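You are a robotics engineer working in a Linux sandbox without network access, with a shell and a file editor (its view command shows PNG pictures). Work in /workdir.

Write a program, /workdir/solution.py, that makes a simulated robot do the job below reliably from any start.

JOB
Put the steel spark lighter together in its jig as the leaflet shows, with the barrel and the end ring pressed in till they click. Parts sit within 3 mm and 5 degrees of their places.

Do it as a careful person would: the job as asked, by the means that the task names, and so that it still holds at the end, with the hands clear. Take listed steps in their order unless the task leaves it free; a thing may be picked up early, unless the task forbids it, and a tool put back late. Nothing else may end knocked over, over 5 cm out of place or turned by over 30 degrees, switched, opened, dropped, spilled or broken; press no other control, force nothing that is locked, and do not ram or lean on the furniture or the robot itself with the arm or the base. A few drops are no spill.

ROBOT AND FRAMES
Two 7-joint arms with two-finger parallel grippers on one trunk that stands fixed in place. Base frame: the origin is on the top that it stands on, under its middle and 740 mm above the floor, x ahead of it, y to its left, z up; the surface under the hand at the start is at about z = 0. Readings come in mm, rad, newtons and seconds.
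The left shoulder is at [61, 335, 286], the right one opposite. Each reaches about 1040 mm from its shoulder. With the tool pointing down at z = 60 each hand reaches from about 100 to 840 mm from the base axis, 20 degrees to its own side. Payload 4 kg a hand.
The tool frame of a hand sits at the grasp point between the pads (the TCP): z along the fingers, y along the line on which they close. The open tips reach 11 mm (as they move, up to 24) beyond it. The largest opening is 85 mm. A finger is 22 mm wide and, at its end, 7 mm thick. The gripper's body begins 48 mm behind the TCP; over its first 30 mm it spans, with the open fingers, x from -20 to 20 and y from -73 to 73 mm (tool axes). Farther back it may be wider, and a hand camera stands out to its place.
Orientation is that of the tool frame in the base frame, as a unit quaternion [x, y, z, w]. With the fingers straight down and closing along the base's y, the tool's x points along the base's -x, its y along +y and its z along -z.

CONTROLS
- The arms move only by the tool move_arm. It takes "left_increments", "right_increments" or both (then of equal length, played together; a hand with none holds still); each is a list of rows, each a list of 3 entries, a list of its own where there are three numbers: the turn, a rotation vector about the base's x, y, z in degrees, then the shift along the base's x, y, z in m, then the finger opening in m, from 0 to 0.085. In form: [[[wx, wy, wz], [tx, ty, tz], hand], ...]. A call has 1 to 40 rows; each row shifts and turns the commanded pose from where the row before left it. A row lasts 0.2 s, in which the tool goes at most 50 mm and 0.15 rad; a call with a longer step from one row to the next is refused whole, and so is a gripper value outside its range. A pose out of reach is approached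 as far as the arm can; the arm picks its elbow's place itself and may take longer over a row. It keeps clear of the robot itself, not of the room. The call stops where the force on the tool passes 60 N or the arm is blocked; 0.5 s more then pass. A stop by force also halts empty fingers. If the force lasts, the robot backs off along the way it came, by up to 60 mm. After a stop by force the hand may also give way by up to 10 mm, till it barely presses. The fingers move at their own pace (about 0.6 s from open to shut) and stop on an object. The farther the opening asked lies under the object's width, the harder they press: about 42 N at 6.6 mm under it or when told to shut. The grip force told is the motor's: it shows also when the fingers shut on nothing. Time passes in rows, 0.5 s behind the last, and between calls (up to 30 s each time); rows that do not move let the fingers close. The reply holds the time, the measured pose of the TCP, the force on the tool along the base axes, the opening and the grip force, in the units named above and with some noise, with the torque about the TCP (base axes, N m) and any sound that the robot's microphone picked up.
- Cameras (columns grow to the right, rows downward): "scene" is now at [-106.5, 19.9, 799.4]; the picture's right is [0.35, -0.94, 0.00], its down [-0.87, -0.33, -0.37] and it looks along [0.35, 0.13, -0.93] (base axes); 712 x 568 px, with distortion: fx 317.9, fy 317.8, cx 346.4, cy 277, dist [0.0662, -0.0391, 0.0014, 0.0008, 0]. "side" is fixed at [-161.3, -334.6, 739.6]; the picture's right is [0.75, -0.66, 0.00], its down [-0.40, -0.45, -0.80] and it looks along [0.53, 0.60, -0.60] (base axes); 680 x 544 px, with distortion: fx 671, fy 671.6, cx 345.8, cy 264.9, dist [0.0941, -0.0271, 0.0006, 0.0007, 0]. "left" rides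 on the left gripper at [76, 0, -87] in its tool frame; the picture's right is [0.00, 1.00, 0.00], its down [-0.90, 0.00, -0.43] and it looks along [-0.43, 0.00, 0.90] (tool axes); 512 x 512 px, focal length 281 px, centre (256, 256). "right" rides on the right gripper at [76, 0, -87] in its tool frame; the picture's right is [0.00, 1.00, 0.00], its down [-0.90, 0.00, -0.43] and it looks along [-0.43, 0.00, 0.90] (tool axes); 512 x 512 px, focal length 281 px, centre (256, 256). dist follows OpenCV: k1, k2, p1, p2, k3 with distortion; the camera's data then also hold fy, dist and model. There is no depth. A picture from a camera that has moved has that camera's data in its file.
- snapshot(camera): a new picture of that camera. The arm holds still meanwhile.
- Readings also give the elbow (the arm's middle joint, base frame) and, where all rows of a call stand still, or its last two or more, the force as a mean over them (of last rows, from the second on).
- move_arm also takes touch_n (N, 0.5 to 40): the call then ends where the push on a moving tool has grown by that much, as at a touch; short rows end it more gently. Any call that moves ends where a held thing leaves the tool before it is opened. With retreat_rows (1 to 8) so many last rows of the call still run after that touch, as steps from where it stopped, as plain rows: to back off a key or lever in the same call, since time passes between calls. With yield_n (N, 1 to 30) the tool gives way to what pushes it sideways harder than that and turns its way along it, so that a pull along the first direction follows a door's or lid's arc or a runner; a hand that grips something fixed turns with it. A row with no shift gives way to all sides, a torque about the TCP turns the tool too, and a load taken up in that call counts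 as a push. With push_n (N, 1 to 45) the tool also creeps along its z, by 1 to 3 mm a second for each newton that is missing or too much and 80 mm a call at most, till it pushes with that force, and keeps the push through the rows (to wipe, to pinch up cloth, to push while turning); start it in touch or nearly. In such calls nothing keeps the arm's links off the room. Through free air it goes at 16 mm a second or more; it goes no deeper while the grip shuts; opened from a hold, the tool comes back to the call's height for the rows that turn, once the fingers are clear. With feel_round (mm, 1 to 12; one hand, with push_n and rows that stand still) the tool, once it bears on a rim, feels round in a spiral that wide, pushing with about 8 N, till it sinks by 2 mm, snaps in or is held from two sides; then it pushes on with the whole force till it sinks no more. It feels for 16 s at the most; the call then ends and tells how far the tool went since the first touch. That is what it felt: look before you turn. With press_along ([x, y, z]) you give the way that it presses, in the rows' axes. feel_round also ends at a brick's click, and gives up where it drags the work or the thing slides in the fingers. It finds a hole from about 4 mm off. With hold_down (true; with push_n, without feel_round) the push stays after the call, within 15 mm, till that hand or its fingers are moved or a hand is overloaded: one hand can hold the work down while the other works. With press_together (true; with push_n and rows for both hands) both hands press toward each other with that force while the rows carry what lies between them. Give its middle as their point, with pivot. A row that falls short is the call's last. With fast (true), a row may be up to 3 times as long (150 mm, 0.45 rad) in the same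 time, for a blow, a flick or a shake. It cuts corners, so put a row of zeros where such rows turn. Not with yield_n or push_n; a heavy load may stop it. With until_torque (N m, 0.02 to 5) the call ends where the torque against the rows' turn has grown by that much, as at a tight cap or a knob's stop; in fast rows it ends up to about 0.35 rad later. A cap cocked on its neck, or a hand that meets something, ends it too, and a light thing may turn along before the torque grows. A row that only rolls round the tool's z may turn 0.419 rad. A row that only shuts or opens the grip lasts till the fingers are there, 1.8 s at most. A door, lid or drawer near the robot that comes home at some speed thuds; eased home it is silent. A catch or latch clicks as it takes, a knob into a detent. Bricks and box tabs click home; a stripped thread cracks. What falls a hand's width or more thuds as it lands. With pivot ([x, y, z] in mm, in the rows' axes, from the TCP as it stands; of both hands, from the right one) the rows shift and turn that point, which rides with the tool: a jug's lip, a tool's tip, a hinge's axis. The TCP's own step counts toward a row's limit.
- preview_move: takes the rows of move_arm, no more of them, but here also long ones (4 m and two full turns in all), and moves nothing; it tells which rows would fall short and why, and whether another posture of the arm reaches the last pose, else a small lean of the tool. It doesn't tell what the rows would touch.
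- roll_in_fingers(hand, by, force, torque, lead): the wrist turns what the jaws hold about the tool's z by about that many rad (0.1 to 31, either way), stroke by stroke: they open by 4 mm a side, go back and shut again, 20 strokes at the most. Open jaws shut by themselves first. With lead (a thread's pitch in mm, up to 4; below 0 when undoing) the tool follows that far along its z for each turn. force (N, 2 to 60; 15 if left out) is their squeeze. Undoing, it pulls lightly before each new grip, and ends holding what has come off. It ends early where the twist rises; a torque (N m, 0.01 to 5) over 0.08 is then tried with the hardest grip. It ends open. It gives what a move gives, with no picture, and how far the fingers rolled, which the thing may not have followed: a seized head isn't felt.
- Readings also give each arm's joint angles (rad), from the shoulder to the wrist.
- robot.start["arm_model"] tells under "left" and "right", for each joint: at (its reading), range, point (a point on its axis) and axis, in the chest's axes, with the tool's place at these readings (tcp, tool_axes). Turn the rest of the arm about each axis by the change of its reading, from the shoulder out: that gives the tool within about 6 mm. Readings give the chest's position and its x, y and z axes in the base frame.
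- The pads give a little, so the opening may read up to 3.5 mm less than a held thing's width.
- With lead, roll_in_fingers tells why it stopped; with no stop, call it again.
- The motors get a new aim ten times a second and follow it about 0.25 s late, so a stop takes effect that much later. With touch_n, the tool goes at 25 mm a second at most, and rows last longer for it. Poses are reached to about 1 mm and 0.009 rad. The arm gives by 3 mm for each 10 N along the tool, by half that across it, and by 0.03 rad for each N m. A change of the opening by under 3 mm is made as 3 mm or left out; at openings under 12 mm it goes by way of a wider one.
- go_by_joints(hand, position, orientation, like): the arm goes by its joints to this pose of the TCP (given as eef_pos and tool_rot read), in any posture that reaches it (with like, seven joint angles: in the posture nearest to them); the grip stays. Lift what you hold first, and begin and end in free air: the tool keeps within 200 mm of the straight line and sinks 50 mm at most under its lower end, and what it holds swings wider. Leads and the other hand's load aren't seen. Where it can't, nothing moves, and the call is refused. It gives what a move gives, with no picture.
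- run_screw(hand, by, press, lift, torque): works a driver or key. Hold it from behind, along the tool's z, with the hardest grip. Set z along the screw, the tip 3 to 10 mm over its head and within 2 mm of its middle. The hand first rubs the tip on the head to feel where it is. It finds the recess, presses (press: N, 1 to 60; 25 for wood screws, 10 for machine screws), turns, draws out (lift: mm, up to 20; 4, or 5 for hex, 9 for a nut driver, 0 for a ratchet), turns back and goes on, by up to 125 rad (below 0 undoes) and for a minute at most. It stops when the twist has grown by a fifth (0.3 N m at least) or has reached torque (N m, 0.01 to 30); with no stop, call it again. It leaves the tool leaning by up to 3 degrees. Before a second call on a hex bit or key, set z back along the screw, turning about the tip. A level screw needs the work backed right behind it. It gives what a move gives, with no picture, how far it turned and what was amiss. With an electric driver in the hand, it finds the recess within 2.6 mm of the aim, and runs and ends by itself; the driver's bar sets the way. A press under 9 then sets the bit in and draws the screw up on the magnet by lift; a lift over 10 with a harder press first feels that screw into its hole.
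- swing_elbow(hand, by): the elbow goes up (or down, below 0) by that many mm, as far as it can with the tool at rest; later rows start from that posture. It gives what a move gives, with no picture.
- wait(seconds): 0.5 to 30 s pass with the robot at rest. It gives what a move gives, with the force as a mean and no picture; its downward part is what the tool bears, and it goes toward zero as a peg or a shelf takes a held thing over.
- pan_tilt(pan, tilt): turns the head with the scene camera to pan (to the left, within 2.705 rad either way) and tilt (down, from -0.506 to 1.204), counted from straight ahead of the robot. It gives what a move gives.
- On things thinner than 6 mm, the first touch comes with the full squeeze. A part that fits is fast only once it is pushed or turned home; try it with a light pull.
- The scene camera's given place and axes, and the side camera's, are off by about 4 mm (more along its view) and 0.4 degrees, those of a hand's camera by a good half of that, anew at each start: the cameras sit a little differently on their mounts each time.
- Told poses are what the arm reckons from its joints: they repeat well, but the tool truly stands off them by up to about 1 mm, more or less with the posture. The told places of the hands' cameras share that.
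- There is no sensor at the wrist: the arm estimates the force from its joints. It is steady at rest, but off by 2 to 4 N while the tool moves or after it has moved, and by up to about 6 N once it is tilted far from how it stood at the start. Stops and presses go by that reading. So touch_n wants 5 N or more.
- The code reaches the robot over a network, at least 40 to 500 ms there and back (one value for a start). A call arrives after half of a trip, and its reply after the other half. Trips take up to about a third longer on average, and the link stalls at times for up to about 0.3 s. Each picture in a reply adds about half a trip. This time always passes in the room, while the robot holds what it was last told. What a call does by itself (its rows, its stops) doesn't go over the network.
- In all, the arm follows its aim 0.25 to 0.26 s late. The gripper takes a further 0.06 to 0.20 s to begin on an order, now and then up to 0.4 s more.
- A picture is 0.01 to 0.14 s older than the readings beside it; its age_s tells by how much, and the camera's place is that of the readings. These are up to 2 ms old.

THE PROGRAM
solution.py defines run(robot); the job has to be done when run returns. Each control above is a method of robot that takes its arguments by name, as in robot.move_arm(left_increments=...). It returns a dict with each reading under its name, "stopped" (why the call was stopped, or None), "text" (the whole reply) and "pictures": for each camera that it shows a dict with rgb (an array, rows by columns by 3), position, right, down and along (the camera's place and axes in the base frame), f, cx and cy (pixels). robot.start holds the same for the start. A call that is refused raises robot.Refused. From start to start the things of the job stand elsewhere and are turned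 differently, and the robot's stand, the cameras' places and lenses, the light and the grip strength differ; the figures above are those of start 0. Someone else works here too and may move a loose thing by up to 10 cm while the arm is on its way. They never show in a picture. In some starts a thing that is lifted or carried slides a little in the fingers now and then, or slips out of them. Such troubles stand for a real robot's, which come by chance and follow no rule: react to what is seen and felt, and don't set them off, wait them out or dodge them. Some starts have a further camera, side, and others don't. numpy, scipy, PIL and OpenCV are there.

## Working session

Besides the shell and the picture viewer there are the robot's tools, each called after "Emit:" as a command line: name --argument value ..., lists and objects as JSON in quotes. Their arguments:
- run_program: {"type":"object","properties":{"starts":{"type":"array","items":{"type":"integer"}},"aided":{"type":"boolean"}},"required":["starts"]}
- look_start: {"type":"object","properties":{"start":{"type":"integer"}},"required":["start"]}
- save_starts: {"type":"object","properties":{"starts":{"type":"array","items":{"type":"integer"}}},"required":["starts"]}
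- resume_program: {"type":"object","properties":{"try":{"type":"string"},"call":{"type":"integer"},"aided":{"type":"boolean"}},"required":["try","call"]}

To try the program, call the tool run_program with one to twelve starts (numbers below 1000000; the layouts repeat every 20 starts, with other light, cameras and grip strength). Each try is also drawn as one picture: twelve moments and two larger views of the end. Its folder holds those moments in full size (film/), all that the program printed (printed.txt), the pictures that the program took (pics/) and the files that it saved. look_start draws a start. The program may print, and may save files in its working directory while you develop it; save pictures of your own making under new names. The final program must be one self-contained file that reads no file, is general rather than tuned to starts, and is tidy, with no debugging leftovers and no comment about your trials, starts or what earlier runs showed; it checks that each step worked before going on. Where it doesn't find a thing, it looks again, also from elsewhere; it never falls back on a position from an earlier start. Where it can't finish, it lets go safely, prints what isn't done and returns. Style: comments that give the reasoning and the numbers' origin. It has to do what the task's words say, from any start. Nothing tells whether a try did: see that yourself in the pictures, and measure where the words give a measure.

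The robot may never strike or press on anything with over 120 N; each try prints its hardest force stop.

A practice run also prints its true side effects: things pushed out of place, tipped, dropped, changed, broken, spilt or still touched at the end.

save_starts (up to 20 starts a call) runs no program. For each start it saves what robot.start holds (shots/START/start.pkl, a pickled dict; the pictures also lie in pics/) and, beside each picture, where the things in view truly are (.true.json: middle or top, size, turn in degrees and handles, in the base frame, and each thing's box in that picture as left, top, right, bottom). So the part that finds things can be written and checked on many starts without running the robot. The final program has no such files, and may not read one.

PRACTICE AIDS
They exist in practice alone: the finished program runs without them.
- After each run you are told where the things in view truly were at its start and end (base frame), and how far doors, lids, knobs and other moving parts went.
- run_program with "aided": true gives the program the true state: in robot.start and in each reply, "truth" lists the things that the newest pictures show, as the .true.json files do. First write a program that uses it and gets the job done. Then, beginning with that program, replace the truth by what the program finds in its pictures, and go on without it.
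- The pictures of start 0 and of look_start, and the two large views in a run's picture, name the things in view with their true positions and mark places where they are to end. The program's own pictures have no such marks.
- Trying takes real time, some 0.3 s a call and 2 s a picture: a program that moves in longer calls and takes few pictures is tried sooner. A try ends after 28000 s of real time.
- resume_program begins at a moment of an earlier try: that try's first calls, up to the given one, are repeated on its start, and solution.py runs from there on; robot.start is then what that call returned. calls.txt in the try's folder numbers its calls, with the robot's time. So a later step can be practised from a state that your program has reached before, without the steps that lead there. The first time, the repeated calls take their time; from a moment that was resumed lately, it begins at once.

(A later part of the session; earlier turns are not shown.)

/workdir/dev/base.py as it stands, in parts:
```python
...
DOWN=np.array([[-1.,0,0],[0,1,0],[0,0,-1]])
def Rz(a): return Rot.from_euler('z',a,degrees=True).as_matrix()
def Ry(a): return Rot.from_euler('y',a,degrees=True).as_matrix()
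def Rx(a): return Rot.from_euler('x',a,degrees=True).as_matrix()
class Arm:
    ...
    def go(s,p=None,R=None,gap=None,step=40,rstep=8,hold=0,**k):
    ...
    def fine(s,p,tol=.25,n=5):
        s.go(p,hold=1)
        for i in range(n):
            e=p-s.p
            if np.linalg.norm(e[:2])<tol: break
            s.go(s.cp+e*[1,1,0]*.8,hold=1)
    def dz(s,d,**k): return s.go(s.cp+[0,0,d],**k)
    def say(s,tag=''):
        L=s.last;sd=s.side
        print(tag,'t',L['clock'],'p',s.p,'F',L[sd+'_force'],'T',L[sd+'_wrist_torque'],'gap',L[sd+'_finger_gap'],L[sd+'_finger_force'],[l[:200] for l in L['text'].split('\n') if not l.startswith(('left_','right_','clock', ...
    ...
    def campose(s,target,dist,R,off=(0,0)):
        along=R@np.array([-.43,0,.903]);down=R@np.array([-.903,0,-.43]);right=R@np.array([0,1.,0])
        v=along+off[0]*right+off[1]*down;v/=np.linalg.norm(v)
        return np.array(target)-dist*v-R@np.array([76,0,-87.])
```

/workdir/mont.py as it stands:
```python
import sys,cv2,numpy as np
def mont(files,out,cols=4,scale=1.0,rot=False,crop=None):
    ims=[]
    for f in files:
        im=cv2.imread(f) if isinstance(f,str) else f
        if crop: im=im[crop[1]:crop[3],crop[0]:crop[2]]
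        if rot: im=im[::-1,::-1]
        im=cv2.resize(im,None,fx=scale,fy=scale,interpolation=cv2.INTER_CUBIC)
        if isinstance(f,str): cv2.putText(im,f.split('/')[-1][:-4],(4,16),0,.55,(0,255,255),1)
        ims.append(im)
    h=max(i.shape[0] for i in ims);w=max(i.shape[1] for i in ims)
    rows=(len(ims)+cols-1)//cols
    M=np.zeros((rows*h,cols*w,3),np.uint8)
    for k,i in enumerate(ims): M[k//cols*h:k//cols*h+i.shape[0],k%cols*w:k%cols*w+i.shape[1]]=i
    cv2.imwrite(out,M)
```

Emit:
resume_program --try "runs/005_start14" --call 75 --aided true

```text
start 14: the program ran to its end; ended at 418 s after 174 calls; force stops 0; side effects: none; picture: runs/006_start14/film.png
truly, at the start (base frame, mm): finger grip middle [239.0, -12.0, 23.0], turned 96.0 degrees; long electrode middle [368.0, 278.0, 54.0], turned -90.0 degrees; piezo crystal middle [202.0, 259.0, 20.0], turned 155.0 degrees; striker slug middle [295.0, -136.0, 18.0], turned -97.0 degrees; push plunger middle [379.0, 42.0, 37.0], turned 161.0 degrees; steel barrel middle [367.0, 218.0, 82.0], turned -90.0 degrees; end ring middle [228.0, 176.0, 17.0], turned 28.0 degrees; spark lighter leaflet middle [546.0, 143.0, 133.0], turned -91.0 degrees; upright jig middle [315.0, 120.0, 57.0], turned -90.0 degrees; spark lighter board middle [305.0, 120.0, 28.0], turned -90.0 degrees
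truly, at the end (base frame, mm): finger grip middle [315.0, 121.0, 109.0], turned 88.0 degrees; long electrode middle [316.0, 121.0, 72.0], turned -90.0 degrees; piezo crystal middle [315.0, 122.0, 124.0], turned 120.0 degrees; striker slug middle [315.0, 121.0, 140.0], turned -109.0 degrees; push plunger middle [319.0, 121.0, 183.0], turned 170.0 degrees; steel barrel middle [315.0, 121.0, 96.0], turned -83.0 degrees; end ring middle [317.0, 121.0, 169.0], turned 26.0 degrees; upright jig middle [315.0, 121.0, 57.0], turned -90.0 degrees; spark lighter board middle [305.0, 120.0, 28.0], turned -90.0 degrees; spark lighter leaflet middle [546.0, 143.0, 133.0], turned -91.0 degrees
 -0.17, 0.2] gap 29.6 0.0 []
   truth push plunger [315.0, 121.0, 190.0] 172.0 0 [163.0, 216.0]
at ring t 360.0 p [228.3 176.7  40.2] F [-1.4, -0.4, 2.0] T [0.07, -0.06, -0.07] gap 41.0 0.1 []
gripped t 362.1 p [227.1 176.5  40.1] F [-0.6, -0.8, 1.3] T [0.23, 0.08, -0.06] gap 25.0 33.1 []
lifted t 367.1 p [228.1 176.5 260.2] F [-1.5, 3.4, 1.8] T [-0.5, -0.19, 0.01] gap 25.0 33.1 []
   truth end ring [316.0, 120.0, 207.0] 28.0 0 [201.0, 213.0]
touch t 390.3 p [315.3 120.5 195.8] F [-1.3, 1.7, 1.4] T [-0.14, 0.1, 0.01] gap 25.0 33.1 ["stopped in row 20 (right hand): the force on the tool changed by as much as was asked; the commanded pose now lies on the row's line, as far along as the tool got"]
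   truth end ring [316.0, 120.0, 173.0] 28.0 0 [167.0, 179.0]
push40 t 400.8 p [317.3 122.6 161.7] F [-1.0, -3.3, 26.0] T [0.05, 0.15, 0.08] gap 25.0 32.5 []
clock: 400.8
left_eef_pos: [336.5, 447.5, 373.9]
left_tool_rot: [0.693, 0.584, -0.323, 0.272]
left_force: [0.9, 3.4, -1.8]
left_mean force: [0.96, 3.37, -1.8]
left_wrist_torque: [-0.75, 0.02, -0.12]
left_finger_gap: 85.0
left_finger_force: 0.1
left_joint angles: [-0.744, 0.424, 0.145, 1.461, -0.489, 2.03, -0.539]
left_elbow: [185.1, 451.9, 669.0]
right_eef_pos: [317.3, 122.6, 161.7]
right_tool_rot: [0.001, 1.0, 0.007, 0.006]
right_force: [-1.0, -3.3, 26.0]
right_mean force: [-0.85, -1.86, 22.41]
right_wrist_torque: [0.05, 0.15, 0.08]
right_finger_gap: 25.0
right_finger_force: 32.5
right_joint angles: [0.923, 0.632, -0.216, 1.473, 0.154, 1.035, 1.965]
right_elbow: [213.9, -136.0, 626.0]
right joints allow a turn about the tool's z of: [5.934, -1.745]
chest position: [-0.2, 0.2, 285.8]
chest axes: [[1.0, 0.0, 0.0002], [0.0, 1.0, 0.0001], [-0.0002, -0.0001, 1.0]]
head pan, tilt: [0.316, 1.072]
   truth end ring [317.0, 123.0, 169.0] 25.0 13 [160.0, 179.0]
   truth finger grip [315.0, 121.0, 109.0] 88.0 0 [97.0, 121.0]
   truth long electrode [316.0, 121.0, 72.0] -90.0 0 [29.0, 115.0]
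   truth piezo crystal [315.0, 122.0, 124.0] 120.0 0 [115.0, 133.0]
   truth striker slug [315.0, 121.0, 140.0] -109.0 0 [133.0, 147.0]
   truth push plunger [319.0, 121.0, 183.0] 170.0 10 [156.0, 211.0]
   truth steel barrel [315.0, 121.0, 96.0] -83.0 0 [25.0, 167.0]
   truth end ring [317.0, 121.0, 169.0] 26.0 15 [159.0, 179.0]
   truth upright jig [315.0, 121.0, 57.0] -90.0 0 [11.0, 103.0]
   truth spark lighter board [305.0, 120.0, 28.0] -90.0 0 [0.0, 56.0]
   truth spark lighter leaflet [546.0, 143.0, 133.0] -91.0 0 [0.0, 265.0]
```

```bash
cd /workdir; grep -v '^left\|^right\|^chest\|^head' runs/006_start14/printed.txt | cut -c1-170 | head -42; python3 -c "
from mont import *; import glob
f=[x for x in sorted(glob.glob('runs/006_start14/pics/*.png')) if int(x.split('/')[-1][:3])>95];print(len(f))
mont([x for x in f if 'right' in x][2:],'a.png',8,1.6,True,(176,220,336,420));mont([x for x in f if 'left' in x],'b.png',6,2.5,True,(196,170,316,290))"
```

```text
touch top t 133.9 p [315.7 120.7 192.1] F [-2.2, -0.7, 5.3] T [0.1, -0.16, -0.05] gap 0.0 22.6 []
push40 t 137.1 p [316.  121.8 190.7] F [-5.2, -8.7, 39.4] T [0.11, 0.23, -0.01] gap 0.0 22.8 ['heard: snap']
clock: 137.1
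heard: snap
   truth steel barrel [316.0, 121.0, 96.0] -81.0 1 [25.0, 167.0]
at electrode t 153.4 p [367.3 278.2  88.8] F [-2.5, 2.5, 1.9] T [-0.4, -0.35, 0.0] gap 30.0 0.2 []
gripped t 155.5 p [367.4 278.2  88.8] F [-2.8, 2.6, 1.8] T [-0.37, -0.39, 0.0] gap 13.7 32.4 []
REACH t 159.8 p [367.2 277.1 246. ] F [-2.8, 0.0, 0.9] T [0.02, -0.34, -0.13] gap 13.7 33.3 ['right hand out of reach, approached as far as the arm can: row 4 (row 4: joi
lifted t 159.8 p [367.2 277.1 246. ] F [-2.8, 0.0, 0.9] T [0.02, -0.34, -0.13] gap 13.7 33.3 ['right hand out of reach, approached as far as the arm can: row 4 (row 4: jo
   truth long electrode [316.0, 120.0, 237.0] -90.0 0 [194.0, 280.0]
in t 186.8 p [315.8 120.4 191.6] F [-1.0, -0.6, 1.7] T [0.1, -0.05, 0.06] gap 13.7 32.4 []
   truth long electrode [316.0, 121.0, 157.0] -90.0 0 [114.0, 200.0]
released t 189.7 p [315.7 120.4 191.9] F [-1.1, -0.4, 1.6] T [0.07, -0.07, 0.08] gap 30.0 0.0 []
   truth long electrode [316.0, 120.0, 72.0] -87.0 0 [29.0, 115.0]
at crystal t 211.6 p [201.8 258.7  44.2] F [-0.9, 1.3, 1.4] T [-0.19, -0.04, -0.08] gap 30.0 0.0 []
gripped t 213.7 p [201.8 258.7  44.2] F [-0.8, 1.5, 1.8] T [-0.22, -0.01, -0.08] gap 14.0 32.7 []
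lifted t 217.9 p [201.7 258.7 259.4] F [-0.2, 1.2, 1.4] T [-0.12, 0.03, -0.03] gap 13.7 32.7 []
   truth piezo crystal [315.0, 120.0, 180.0] 147.0 0 [171.0, 189.0]
in t 237.0 p [314.9 120.6 191.9] F [-1.9, 0.9, 0.9] T [-0.18, -0.18, 0.06] gap 13.7 33.1 []
   truth piezo crystal [315.0, 120.0, 168.0] 147.0 0 [159.0, 177.0]
released t 239.9 p [314.9 120.6 192.3] F [-2.0, 0.9, 1.1] T [-0.18, -0.19, 0.07] gap 29.6 0.1 []
   truth piezo crystal [316.0, 121.0, 124.0] 125.0 0 [115.0, 133.0]
at slug t 262.2 p [ 294.6 -135.7   41.2] F [-1.6, 0.7, 0.4] T [-0.03, -0.14, 0.04] gap 29.6 0.0 []
gripped t 264.4 p [ 294.8 -136.1   41. ] F [-2.4, 1.0, 1.2] T [-0.1, -0.21, 0.04] gap 14.0 32.7 []
lifted t 268.6 p [ 294.1 -136.8  259.2] F [-1.3, 1.6, 0.8] T [-0.24, -0.02, -0.16] gap 14.0 33.1 []
   truth striker slug [315.0, 121.0, 178.0] -98.0 0 [171.0, 185.0]
in t 283.3 p [315.6 120.6 191.6] F [-0.9, -2.0, 1.8] T [0.23, -0.01, 0.03] gap 14.0 32.5 []
   truth striker slug [315.0, 121.0, 169.0] -98.0 0 [162.0, 176.0]
released t 286.0 p [315.5 120.5 191.8] F [-0.9, -1.8, 2.2] T [0.21, -0.01, 0.03] gap 29.6 0.1 []
   truth striker slug [315.0, 121.0, 140.0] -106.0 0 [133.0, 147.0]
at plunger t 308.8 p [378.8  41.5  65.7] F [-1.6, 0.8, 1.0] T [-0.03, -0.08, -0.05] gap 29.6 0.1 []
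gripped t 311.0 p [378.8  41.5  65.6] F [-1.7, 1.0, 1.0] T [-0.06, -0.09, -0.05] gap 10.9 33.2 []
lifted t 316.0 p [378.4  41.6 259.4] F [-0.8, 0.2, 0.3] T [-0.15, 0.08, -0.17] gap 10.9 32.8 []
   truth push plunger [315.0, 120.0, 197.0] 173.0 0 [170.0, 223.0]
in t 335.4 p [314.8 120.1 218.8] F [-1.8, -0.4, -0.8] T [0.14, -0.17, 0.2] gap 10.9 33.2 ["stopped in row 6 (right hand): the force on the tool changed by as much as was 
   truth push plunger [315.0, 120.0, 191.0] 173.0 0 [164.0, 217.0]
released t 338.1 p [314.9 120.2 219.1] F [-1.7, -0.3, 0.3] T [0.13, -0.17, 0.2] gap 29.6 0.0 []
   truth push plunger [315.0, 121.0, 190.0] 172.0 0 [163.0, 216.0]
at ring t 360.0 p [228.3 176.7  40.2] F [-1.4, -0.4, 2.0] T [0.07, -0.06, -0.07] gap 41.0 0.1 []
gripped t 362.1 p [227.1 176.5  40.1] F [-0.6, -0.8, 1.3] T [0.23, 0.08, -0.06] gap 25.0 33.1 []
lifted t 367.1 p [228.1 176.5 260.2] F [-1.5, 3.4, 1.8] T [-0.5, -0.19, 0.01] gap 25.0 33.1 []
   truth end ring [316.0, 120.0, 207.0] 28.0 0 [201.0, 213.0]
39
```

View /workdir/a.png

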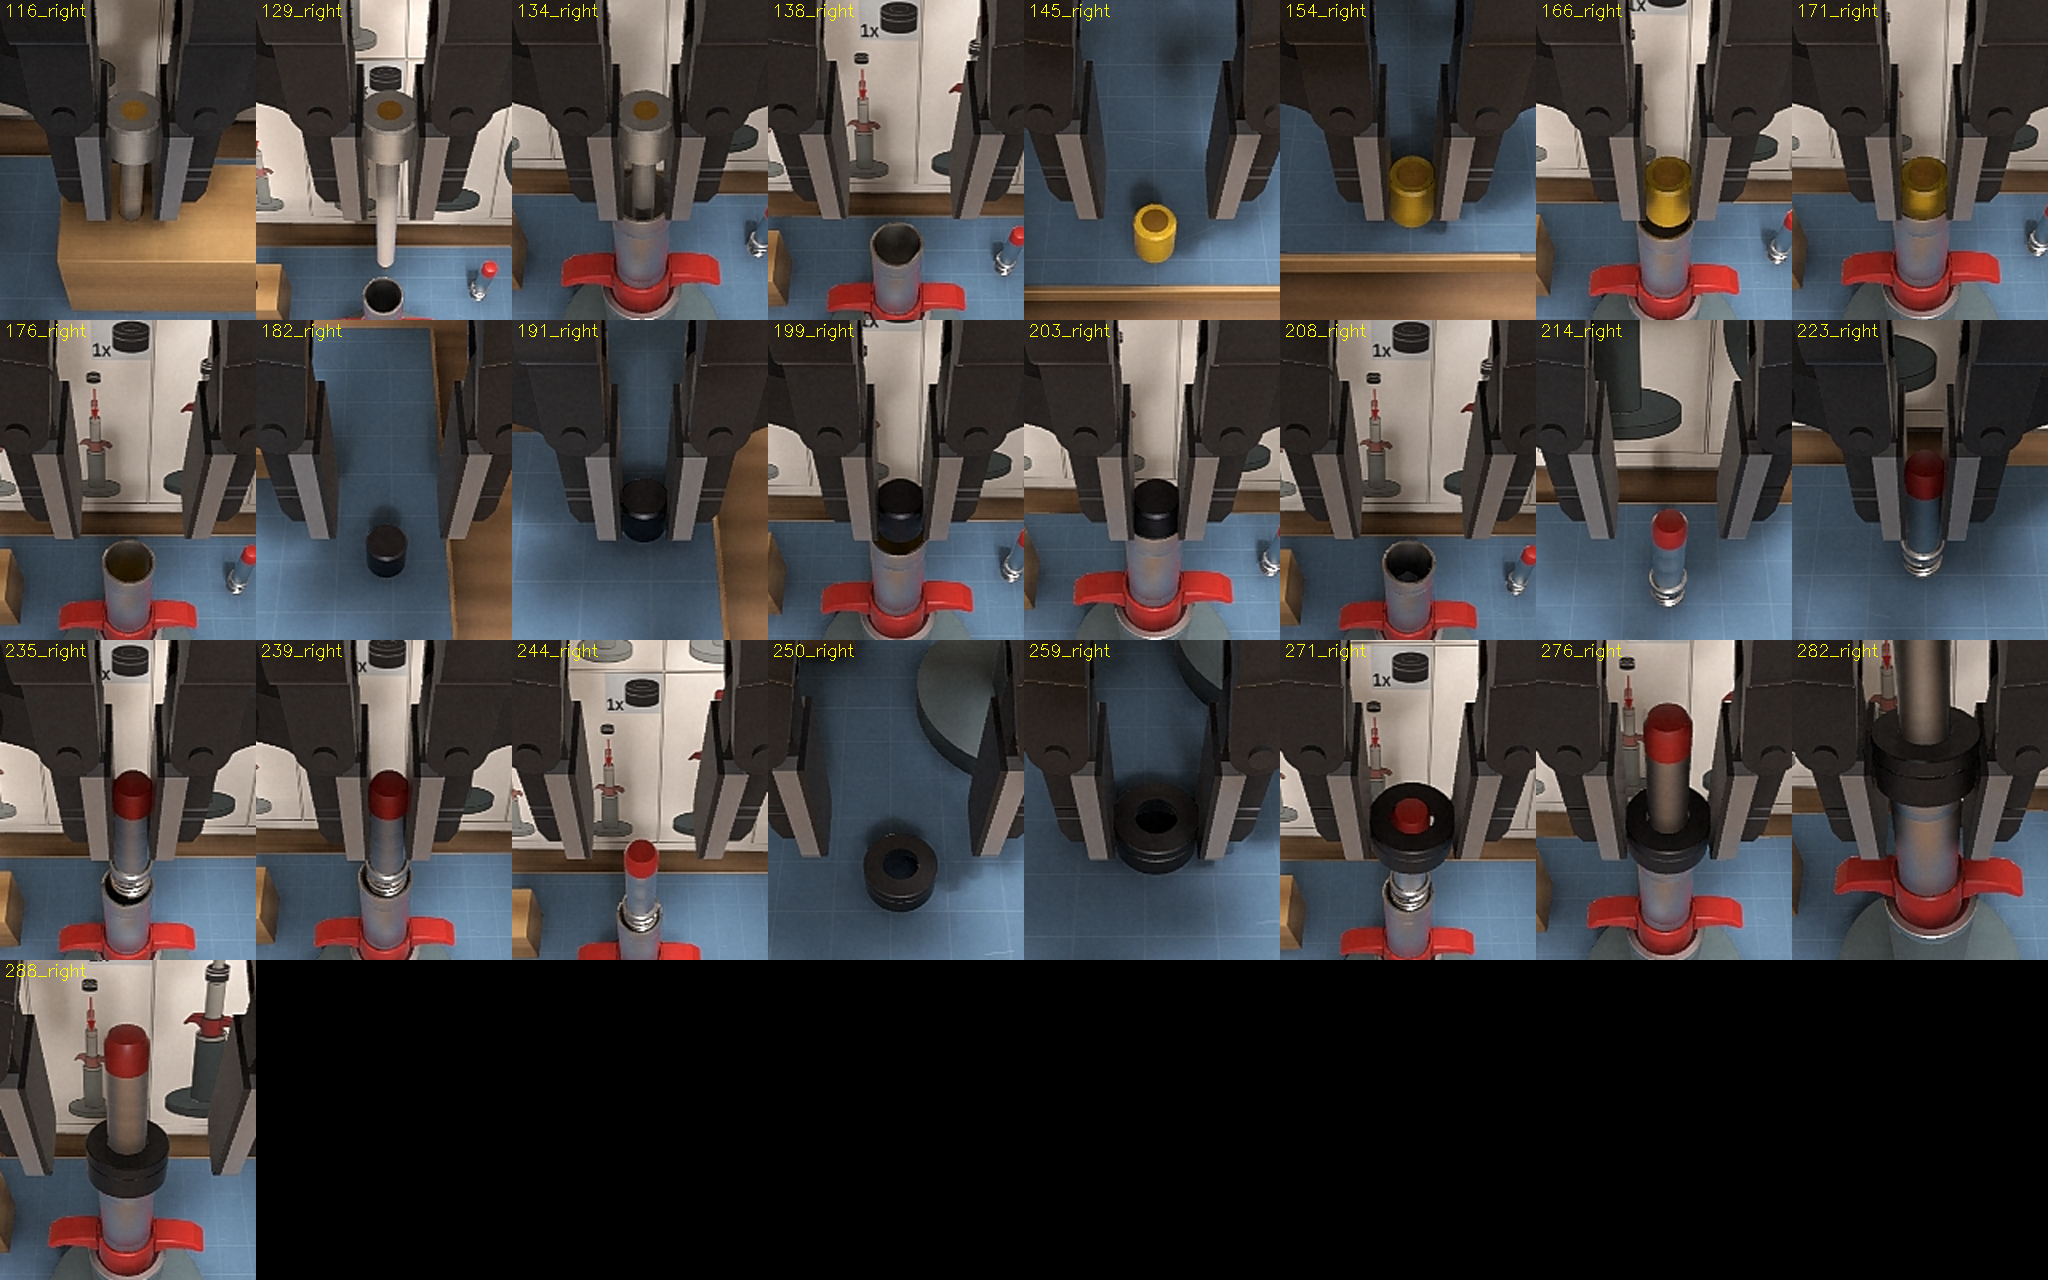

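View /workdir/b.png

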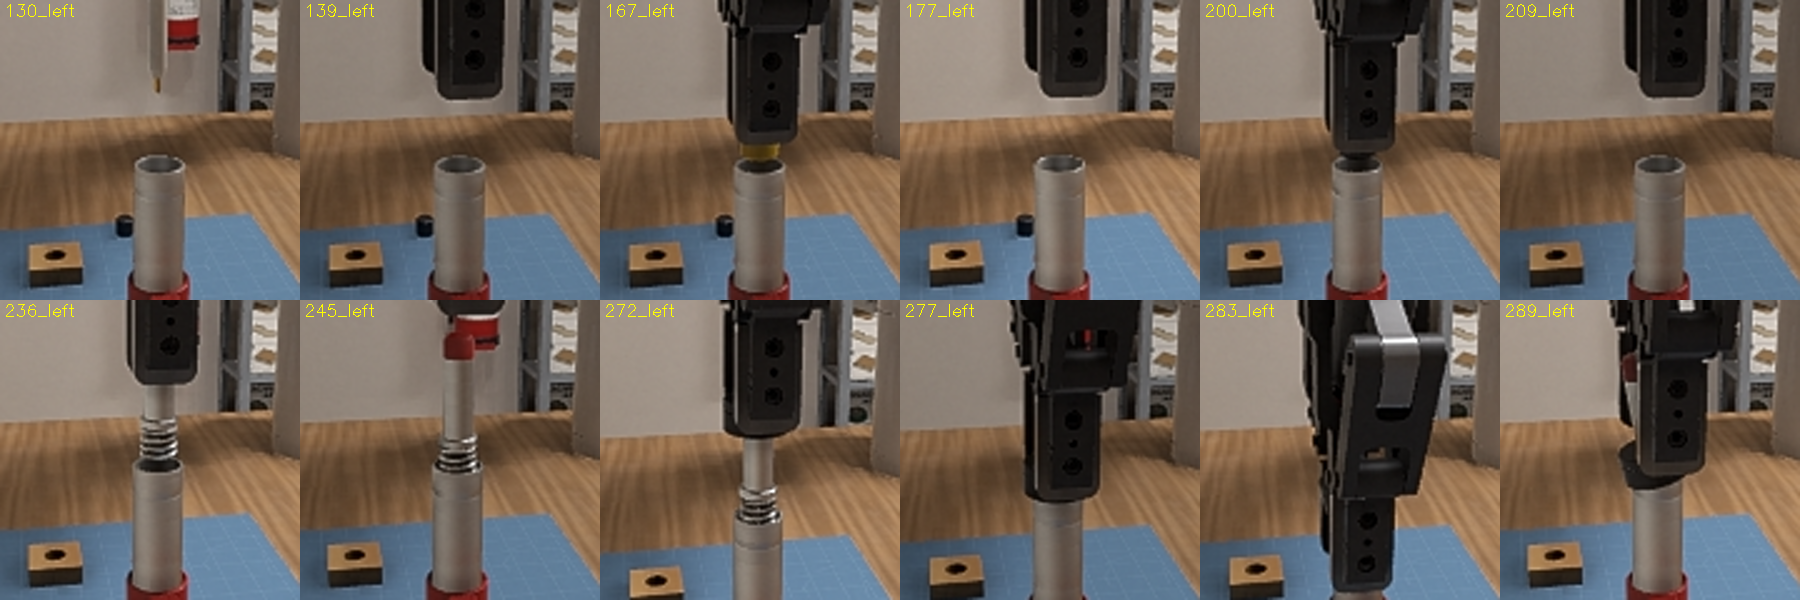

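```bash
cd /workdir; cat dev/base.py > solution.py; cat >> solution.py <<'E'
def run(robot):
    A=Arm(robot,'right');B=Arm(robot,'left')
    T={o['name'].split()[-1]:o for o in robot.start['truth']}
    C={k:np.array(o['centre']) for k,o in T.items()}
    J=C['jig'];TIP=24.2;log=[]
    def snap(X,tag):
        r=X.snap();log.append(dict(tag=tag,side=X.side,pic=r['pictures'][X.side],A=(A.p,A.R,A.last['right_finger_gap']),B=(B.p,B.R),truth=r['truth'],q=(A.last['right_joint angles'],B.last['left_joint angles'])))
    S=np.array([300,-130,330.])
    def obs(t,d,pitch,tag,yaw=-90,off=(0,-.1)):
        RB=Rz(yaw)@Ry(-pitch)@DOWN
        B.go(B.campose(t,d,RB,off),RB,hold=1);snap(B,tag)
    def park(): B.go([380,330,380])
    A.go([A.cp[0],A.cp[1],330]);B.go([380,330,380],Rz(-90)@Ry(-64.5)@DOWN)
    A.go(S-[0,0,100],DOWN,gap=30)
    obs(S+[0,0,0],380,64.5,'hand0',off=(0,0))
    A.go(R=Rz(-90)@DOWN,gap=85,hold=2);snap(B,'hand90')
    A.go(gap=30,hold=2);snap(B,'hand90c')
    park()
    def looks(n):
        c=C[n]
        for yaw,d in ((0,135),(-50,150)):
            R=Rz(yaw)@DOWN;p=A.campose(c,d,R,(0,0))
            A.go([A.cp[0],A.cp[1],200]);A.go([p[0],p[1],200],R,gap=85);A.go([p[0],p[1],max(p[2],70)],hold=1);snap(A,n+' look')
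    def pick(n,ztip,w,yaw=0):
        c=C[n]
        A.go([A.cp[0],A.cp[1],200]);A.go([c[0],c[1],200],Rz(yaw)@DOWN,gap=w+16)
        A.go([c[0],c[1],ztip+TIP],step=20,hold=1);snap(A,n+' pre');A.go(gap=0,hold=3);A.say('gripped');snap(A,n+' held')
        p0=A.cp.copy();R0=A.cR
        A.dz(20,step=10);A.go([p0[0],p0[1],300]);A.go(S,DOWN)
        t=S-[0,0,TIP+5]
        obs(t,150,64.5,n+' side',off=(0,0));snap(A,n+' own')
        A.go(R=Rz(-90)@DOWN,hold=1) if n=='grip' else None
        A.go(R=Rx(50)@A.cR,hold=1);snap(B,n+' under')
        park();A.go(R=DOWN);A.go([p0[0],p0[1],300],R0);A.go(p0+[0,0,15]);A.go(p0+[0,0,.3],step=5);A.go(gap=w+16,hold=2);A.dz(60)
    for n in ('ring','slug','crystal','plunger','grip'): looks(n)
    pick('slug',10,14);pick('crystal',25,14);pick('plunger',56,11)
    pickle.dump(log,open('log.pkl','wb'))
E
```

```text
(no output)
```

Emit:
run_program --starts '[13]' --aided true

```text
start 13: the program ran to its end; ended at 213 s after 113 calls; force stops 0; side effects: none; picture: runs/007_start13/film.png
truly, at the start (base frame, mm): finger grip middle [274.0, 151.0, 23.0], turned 165.0 degrees; long electrode middle [367.0, 228.0, 54.0], turned -90.0 degrees; piezo crystal middle [200.0, -136.0, 20.0], turned -116.0 degrees; striker slug middle [455.0, 41.0, 7.0], turned 84.0 degrees; push plunger middle [396.0, -158.0, 37.0], turned -43.0 degrees; steel barrel middle [367.0, 168.0, 82.0], turned -90.0 degrees; end ring middle [434.0, 108.0, 12.0], turned 154.0 degrees; spark lighter leaflet middle [565.0, 70.0, 133.0], turned -90.0 degrees; upright jig middle [315.0, 70.0, 57.0], turned -90.0 degrees; spark lighter board middle [305.0, 70.0, 28.0], turned -90.0 degrees
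truly, at the end (base frame, mm): finger grip middle [274.0, 151.0, 23.0], turned 165.0 degrees; long electrode middle [367.0, 228.0, 54.0], turned -90.0 degrees; piezo crystal middle [199.0, -138.0, 20.0], turned -117.0 degrees; striker slug middle [456.0, 39.0, 7.0], turned 82.0 degrees; push plunger middle [396.0, -159.0, 37.0], turned -42.0 degrees; steel barrel middle [367.0, 168.0, 82.0], turned -90.0 degrees; end ring middle [434.0, 108.0, 12.0], turned 154.0 degrees; upright jig middle [315.0, 70.0, 57.0], turned -90.0 degrees; spark lighter board middle [305.0, 70.0, 28.0], turned -90.0 degrees; spark lighter leaflet middle [568.0, 70.0, 133.0], turned -90.0 degrees
REACH t 5.7 p [382.4 316.9 375.7] F [0.6, -0.4, 0.9] T [0.1, -0.33, 0.04] gap 85.2 0.0 ['left hand out of reach, approached as far as the arm can: row 14 (row 14: joint 3, 7 at its end (1 is at the shoulder); short by 13.0 mm and 0.122 rad)']
REACH t 19.5 p [353.5 267.4 374.9] F [1.3, 0.9, 1.5] T [-0.01, 0.01, -0.17] gap 85.2 0.1 ['left hand out of reach, approached as far as the arm can: row 5 (row 5: joint 3, 7 at its end (1 is at the shoulder); short by 33.0 mm and 0.0 rad)']
gripped t 98.9 p [454.7  38.3  33.8] F [-1.7, -0.4, 2.1] T [0.01, -0.22, 0.03] gap 14.0 36.1 []
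gripped t 147.0 p [ 199.5 -138.8   49.5] F [0.0, 0.6, 0.1] T [-0.16, 0.04, 0.17] gap 14.0 35.8 []
gripped t 184.8 p [ 395.7 -160.    80.3] F [0.1, -0.3, 0.0] T [0.04, 0.05, 0.02] gap 11.2 35.5 []
```

```bash
cd /workdir; python3 -c "
from mont import *; import pickle
L=pickle.load(open('runs/007_start13/log.pkl','rb'))
def im(e,crop=None,s=1):
    i=np.ascontiguousarray(e['pic']['rgb'][::-1,::-1,::-1])
    if crop: i=i[crop[1]:crop[3],crop[0]:crop[2]]
    i=cv2.resize(i,None,fx=s,fy=s,interpolation=cv2.INTER_CUBIC);cv2.putText(i,e['tag'],(4,16),0,.55,(0,255,255),1);return i
ims=[]
for e in L[:3]:
    i=im(e,None,2);P=e['pic'];p,R,g=e['A']
    def pr(X):
        d=X-P['position'];return (int((511-(P['cx']+P['f']*(d@P['right'])/(d@P['along'])))*2),int((511-(P['cy']+P['f']*(d@P['down'])/(d@P['along'])))*2))
    for z in range(-300,26,25):
        for x in range(-100,126,25):
            X=p+np.array([x,0,-z]);cv2.circle(i,pr(X),2,(0,255,0) if x%100 or z%100 else (0,0,255),-1)
    ims.append(i[200:900,212:812]);print(P['position'],p)
mont(ims,'a.png',3)
mont([im(e,(196,180,316,320),3) for e in L[3:]],'b.png',6)
"
```

```text
[298.9 249.6 330.7] [ 299.3 -130.8  229.3]
[299.  249.5 330.7] [ 299.5 -130.5  229.6]
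[299.  249.6 330.7] [ 299.5 -130.5  229.5]
```

View /workdir/a.png

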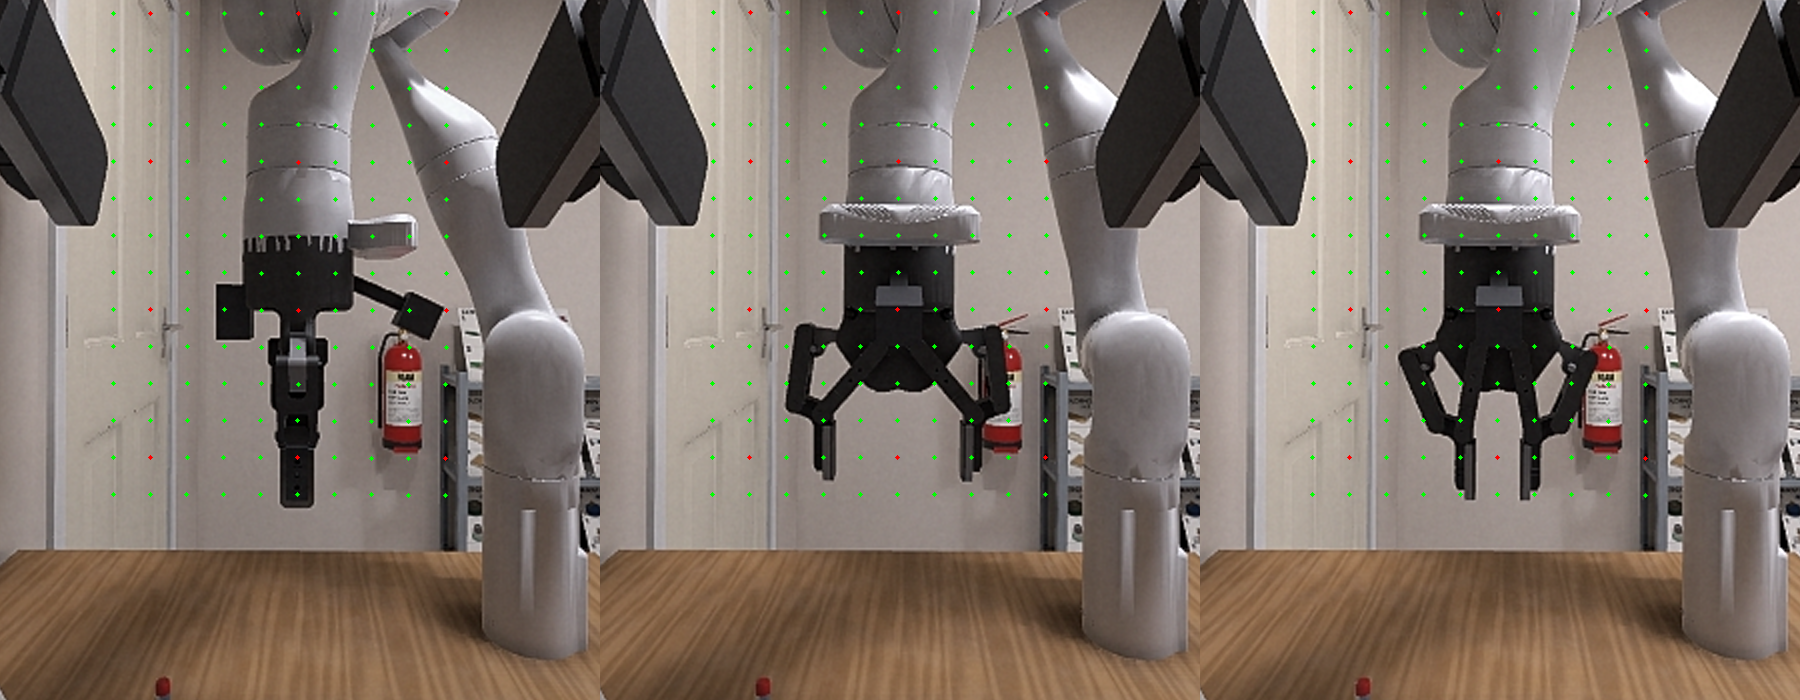

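View /workdir/b.png

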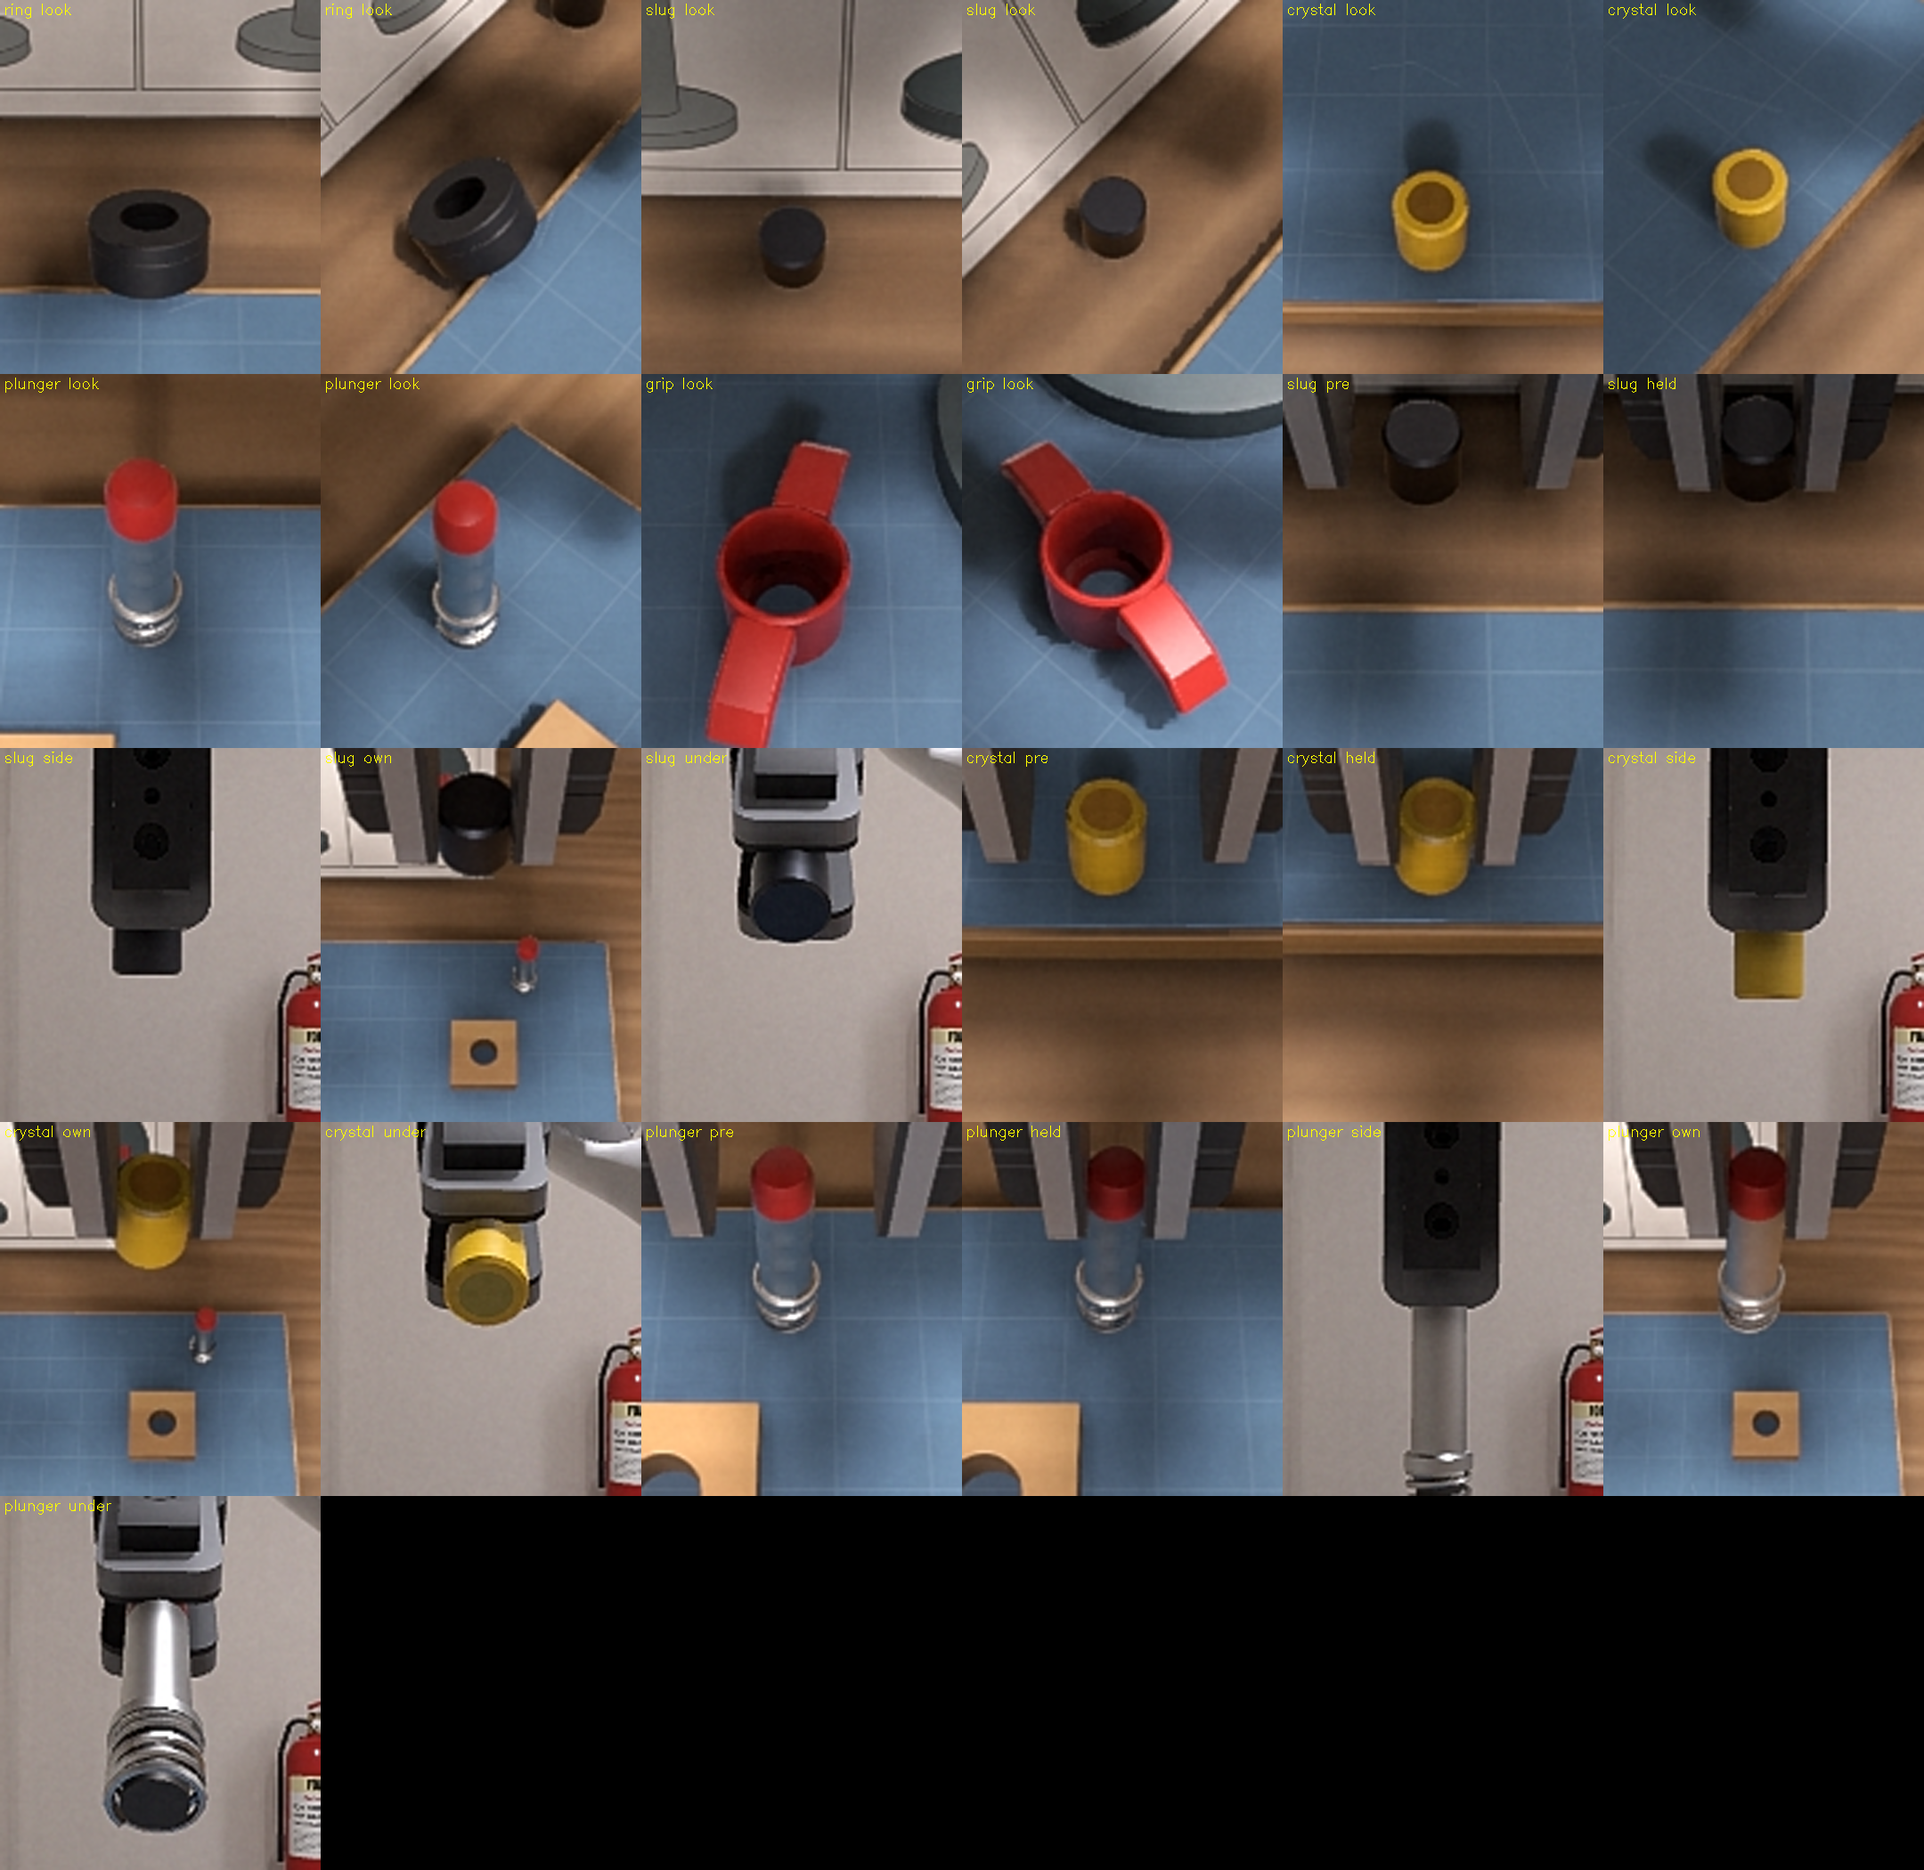

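```bash
cd /workdir; cat dev/base.py > solution.py; cat >> solution.py <<'E'
def run(robot):
    A=Arm(robot,'right');B=Arm(robot,'left')
    T={o['name'].split()[-1]:o for o in robot.start['truth']}
    C={k:np.array(o['centre']) for k,o in T.items()}
    J=C['jig'];TIP=24.2;log=[]
    def snap(X,tag):
        r=X.snap();log.append(dict(tag=tag,side=X.side,pic=r['pictures'][X.side],A=(A.p,A.R,A.last['right_finger_gap']),B=(B.p,B.R),truth=r['truth'],q=(A.last['right_joint angles'],B.last['left_joint angles'])))
    S=np.array([330,-200,330.])
    RB=Rz(-100)@Ry(-45)@DOWN
    def obs(t,d,tag):
        B.go(B.campose(t,d,RB,(0,.35)),RB,hold=1);snap(B,tag)
    def park(): B.go([420,330,380],Rz(-100)@Ry(-20)@DOWN)
    A.go([A.cp[0],A.cp[1],330]);park()
    def pick(n,ztip,w,yaw,views,tip=TIP):
        c=C[n];park() if n in('barrel','electrode') else 0
        A.go([A.cp[0],A.cp[1],290]);A.go([c[0],c[1],290],Rz(yaw)@DOWN,gap=min(85,w+16))
        A.go([c[0],c[1],ztip+tip+15],step=30);A.fine(np.array([c[0],c[1],ztip+tip]),.5,3);snap(A,n+' pre');A.go(gap=0,hold=3);A.say('gripped');snap(A,n+' held')
        p0=A.p.copy();R0=A.cR
        A.dz(20,step=10);A.go([p0[0],p0[1],290]);A.go(S,DOWN)
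        for R,dz,d in views:
            A.go(R=R,hold=1);obs(S+R[:,2]*(tip+dz),d,n+' side')
        park();A.go(R=DOWN)
        return p0,R0,w
    def back(p0,R0,w):
        A.go([p0[0],p0[1],290],R0);A.go(p0+[0,0,50]);A.fine(p0+[0,0,48]);A.dz(-47.5,step=5,touch_n=8);A.go(gap=min(85,w+16),hold=2);A.dz(60)
    back(*pick('grip',11+14,65,T['grip']['yaw']-90,[(Rz(-100)@DOWN,0,200),(Rz(-10)@DOWN,0,200),(Rx(50)@Rz(-100)@DOWN,0,200)],17.6))
    back(*pick('ring',11+7,25,0,[(Rz(-100)@DOWN,0,200),(Rx(40)@Rz(-100)@DOWN,0,200)]))
    back(*pick('plunger',56,11,0,[(Rz(-100)@DOWN,20,200)]))
    back(*pick('electrode',89,14,0,[(Rz(-100)@DOWN,35,200)]))
    back(*pick('barrel',140,19,0,[(Rz(-100)@DOWN,60,200)]))
    pickle.dump(log,open('log.pkl','wb'))
E
```

```text
(no output)
```

Emit:
run_program --starts '[17]' --aided true

```text
start 17: the program ran to its end; ended at 243 s after 146 calls; force stops 1, the hardest at 67 N; side effects: none; picture: runs/008_start17/film.png
truly, at the start (base frame, mm): finger grip middle [462.0, 99.0, 23.0], turned 15.0 degrees; long electrode middle [418.0, 228.0, 54.0], turned -90.0 degrees; piezo crystal middle [293.0, 71.0, 20.0], turned 85.0 degrees; striker slug middle [324.0, -45.0, 18.0], turned 157.0 degrees; push plunger middle [448.0, -82.0, 37.0], turned 136.0 degrees; steel barrel middle [417.0, 168.0, 82.0], turned -90.0 degrees; end ring middle [279.0, 2.0, 17.0], turned 156.0 degrees; upright jig middle [365.0, 70.0, 57.0], turned -90.0 degrees; spark lighter board middle [355.0, 70.0, 28.0], turned -90.0 degrees; spark lighter leaflet middle [613.0, 71.0, 133.0], turned -90.0 degrees
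truly, at the end (base frame, mm): finger grip middle [462.0, 127.0, 23.0], turned -39.0 degrees; long electrode middle [418.0, 228.0, 54.0], turned -90.0 degrees; piezo crystal middle [293.0, 71.0, 20.0], turned 85.0 degrees; striker slug middle [324.0, -45.0, 18.0], turned 157.0 degrees; push plunger middle [449.0, -82.0, 37.0], turned 136.0 degrees; steel barrel middle [417.0, 168.0, 82.0], turned -90.0 degrees; end ring middle [348.0, -10.0, 17.0], turned 165.0 degrees; upright jig middle [365.0, 70.0, 57.0], turned -90.0 degrees; spark lighter leaflet middle [613.0, 71.0, 133.0], turned -90.0 degrees; spark lighter board middle [355.0, 70.0, 28.0], turned -90.0 degrees
, 'stops so far: 4']
gripped t 210.2 p [421.  143.9 292.7] F [9.5, -24.4, -0.3] T [3.45, 1.11, -0.22] gap 0.0 30.6 ['stops so far: 4']
REACH t 212.6 p [420.9 143.7 295.9] F [9.5, -23.9, 2.1] T [3.22, 1.36, -0.19] gap 0.0 30.6 ['right hand out of reach, approached as far as the arm can: row 1 (row 1: the arm would meet the other arm; short by 4.0 mm and 0.0 rad)', 'stops so far: 4']
REACH t 223.8 p [386.  134.2 317.4] F [0.4, -2.5, -0.3] T [0.23, -0.05, -0.02] gap 85.2 0.1 ['left hand out of reach, approached as far as the arm can: row 7 (row 7: joint 6, 7 at its end (1 is at the shoulder); short by 11.0 mm and 0.017 rad)', 'stops so far: 4']
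REACH t 229.6 p [407.1 112.3 301.3] F [-15.1, -35.5, -13.8] T [3.53, -1.5, 0.39] gap 0.0 31.2 ['right hand out of reach, approached as far as the arm can: row 9 (row 9: the arm would meet the other arm; short by 29.0 mm and 0.0 rad)', 'stops so far: 4']
REACH t 231.7 p [408.7 116.2 314.1] F [0.9, -1.3, 0.6] T [-0.12, 0.09, -0.16] gap 0.0 31.0 ['right hand out of reach, approached as far as the arm can: row 2 (row 2: the arm would meet the other arm; short by 24.0 mm and 0.0 rad)', 'stops so far: 5, the hardest at 67 N', 'stopped in row 2 (left hand): the force on the tool passed its limit at 67 N (the readings are from after the stop) (hand on the other arm); the commanded pose is now the measured one']
REACH t 235.1 p [414.9 131.3 331.3] F [-14.4, -41.7, -24.9] T [1.59, -1.13, 0.53] gap 0.0 30.1 ['right hand out of reach, approached as far as the arm can: row 1 (row 1: joint 6 at its end (1 is at the shoulder); short by 7.0 mm and 0.0 rad)', 'stops so far: 5, the hardest at 67 N']
REACH t 236.0 p [414.7 131.3 331.8] F [-14.3, -42.9, -26.8] T [1.52, -1.12, 0.5] gap 0.0 30.4 ['right hand out of reach, approached as far as the arm can: row 1 (row 1: joint 6 at its end (1 is at the shoulder); short by 9.0 mm and 0.0 rad)', 'stops so far: 5, the hardest at 67 N']
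REACH t 236.9 p [414.4 131.8 332.2] F [-14.4, -43.3, -26.8] T [1.71, -1.24, 0.58] gap 0.0 30.1 ['right hand out of reach, approached as far as the arm can: row 1 (row 1: joint 6 at its end (1 is at the shoulder); short by 9.0 mm and 0.0 rad)', 'stops so far: 5, the hardest at 67 N']
REACH t 242.9 p [420.9 134.6 330.4] F [-0.2, -4.1, -17.2] T [-1.07, -0.02, -0.25] gap 33.6 0.1 ['right hand out of reach, approached as far as the arm can: row 1 (row 1: joint 6 at its end (1 is at the shoulder); short by 9.0 mm and 0.017 rad)', 'stops so far: 5, the hardest at 67 N']
```

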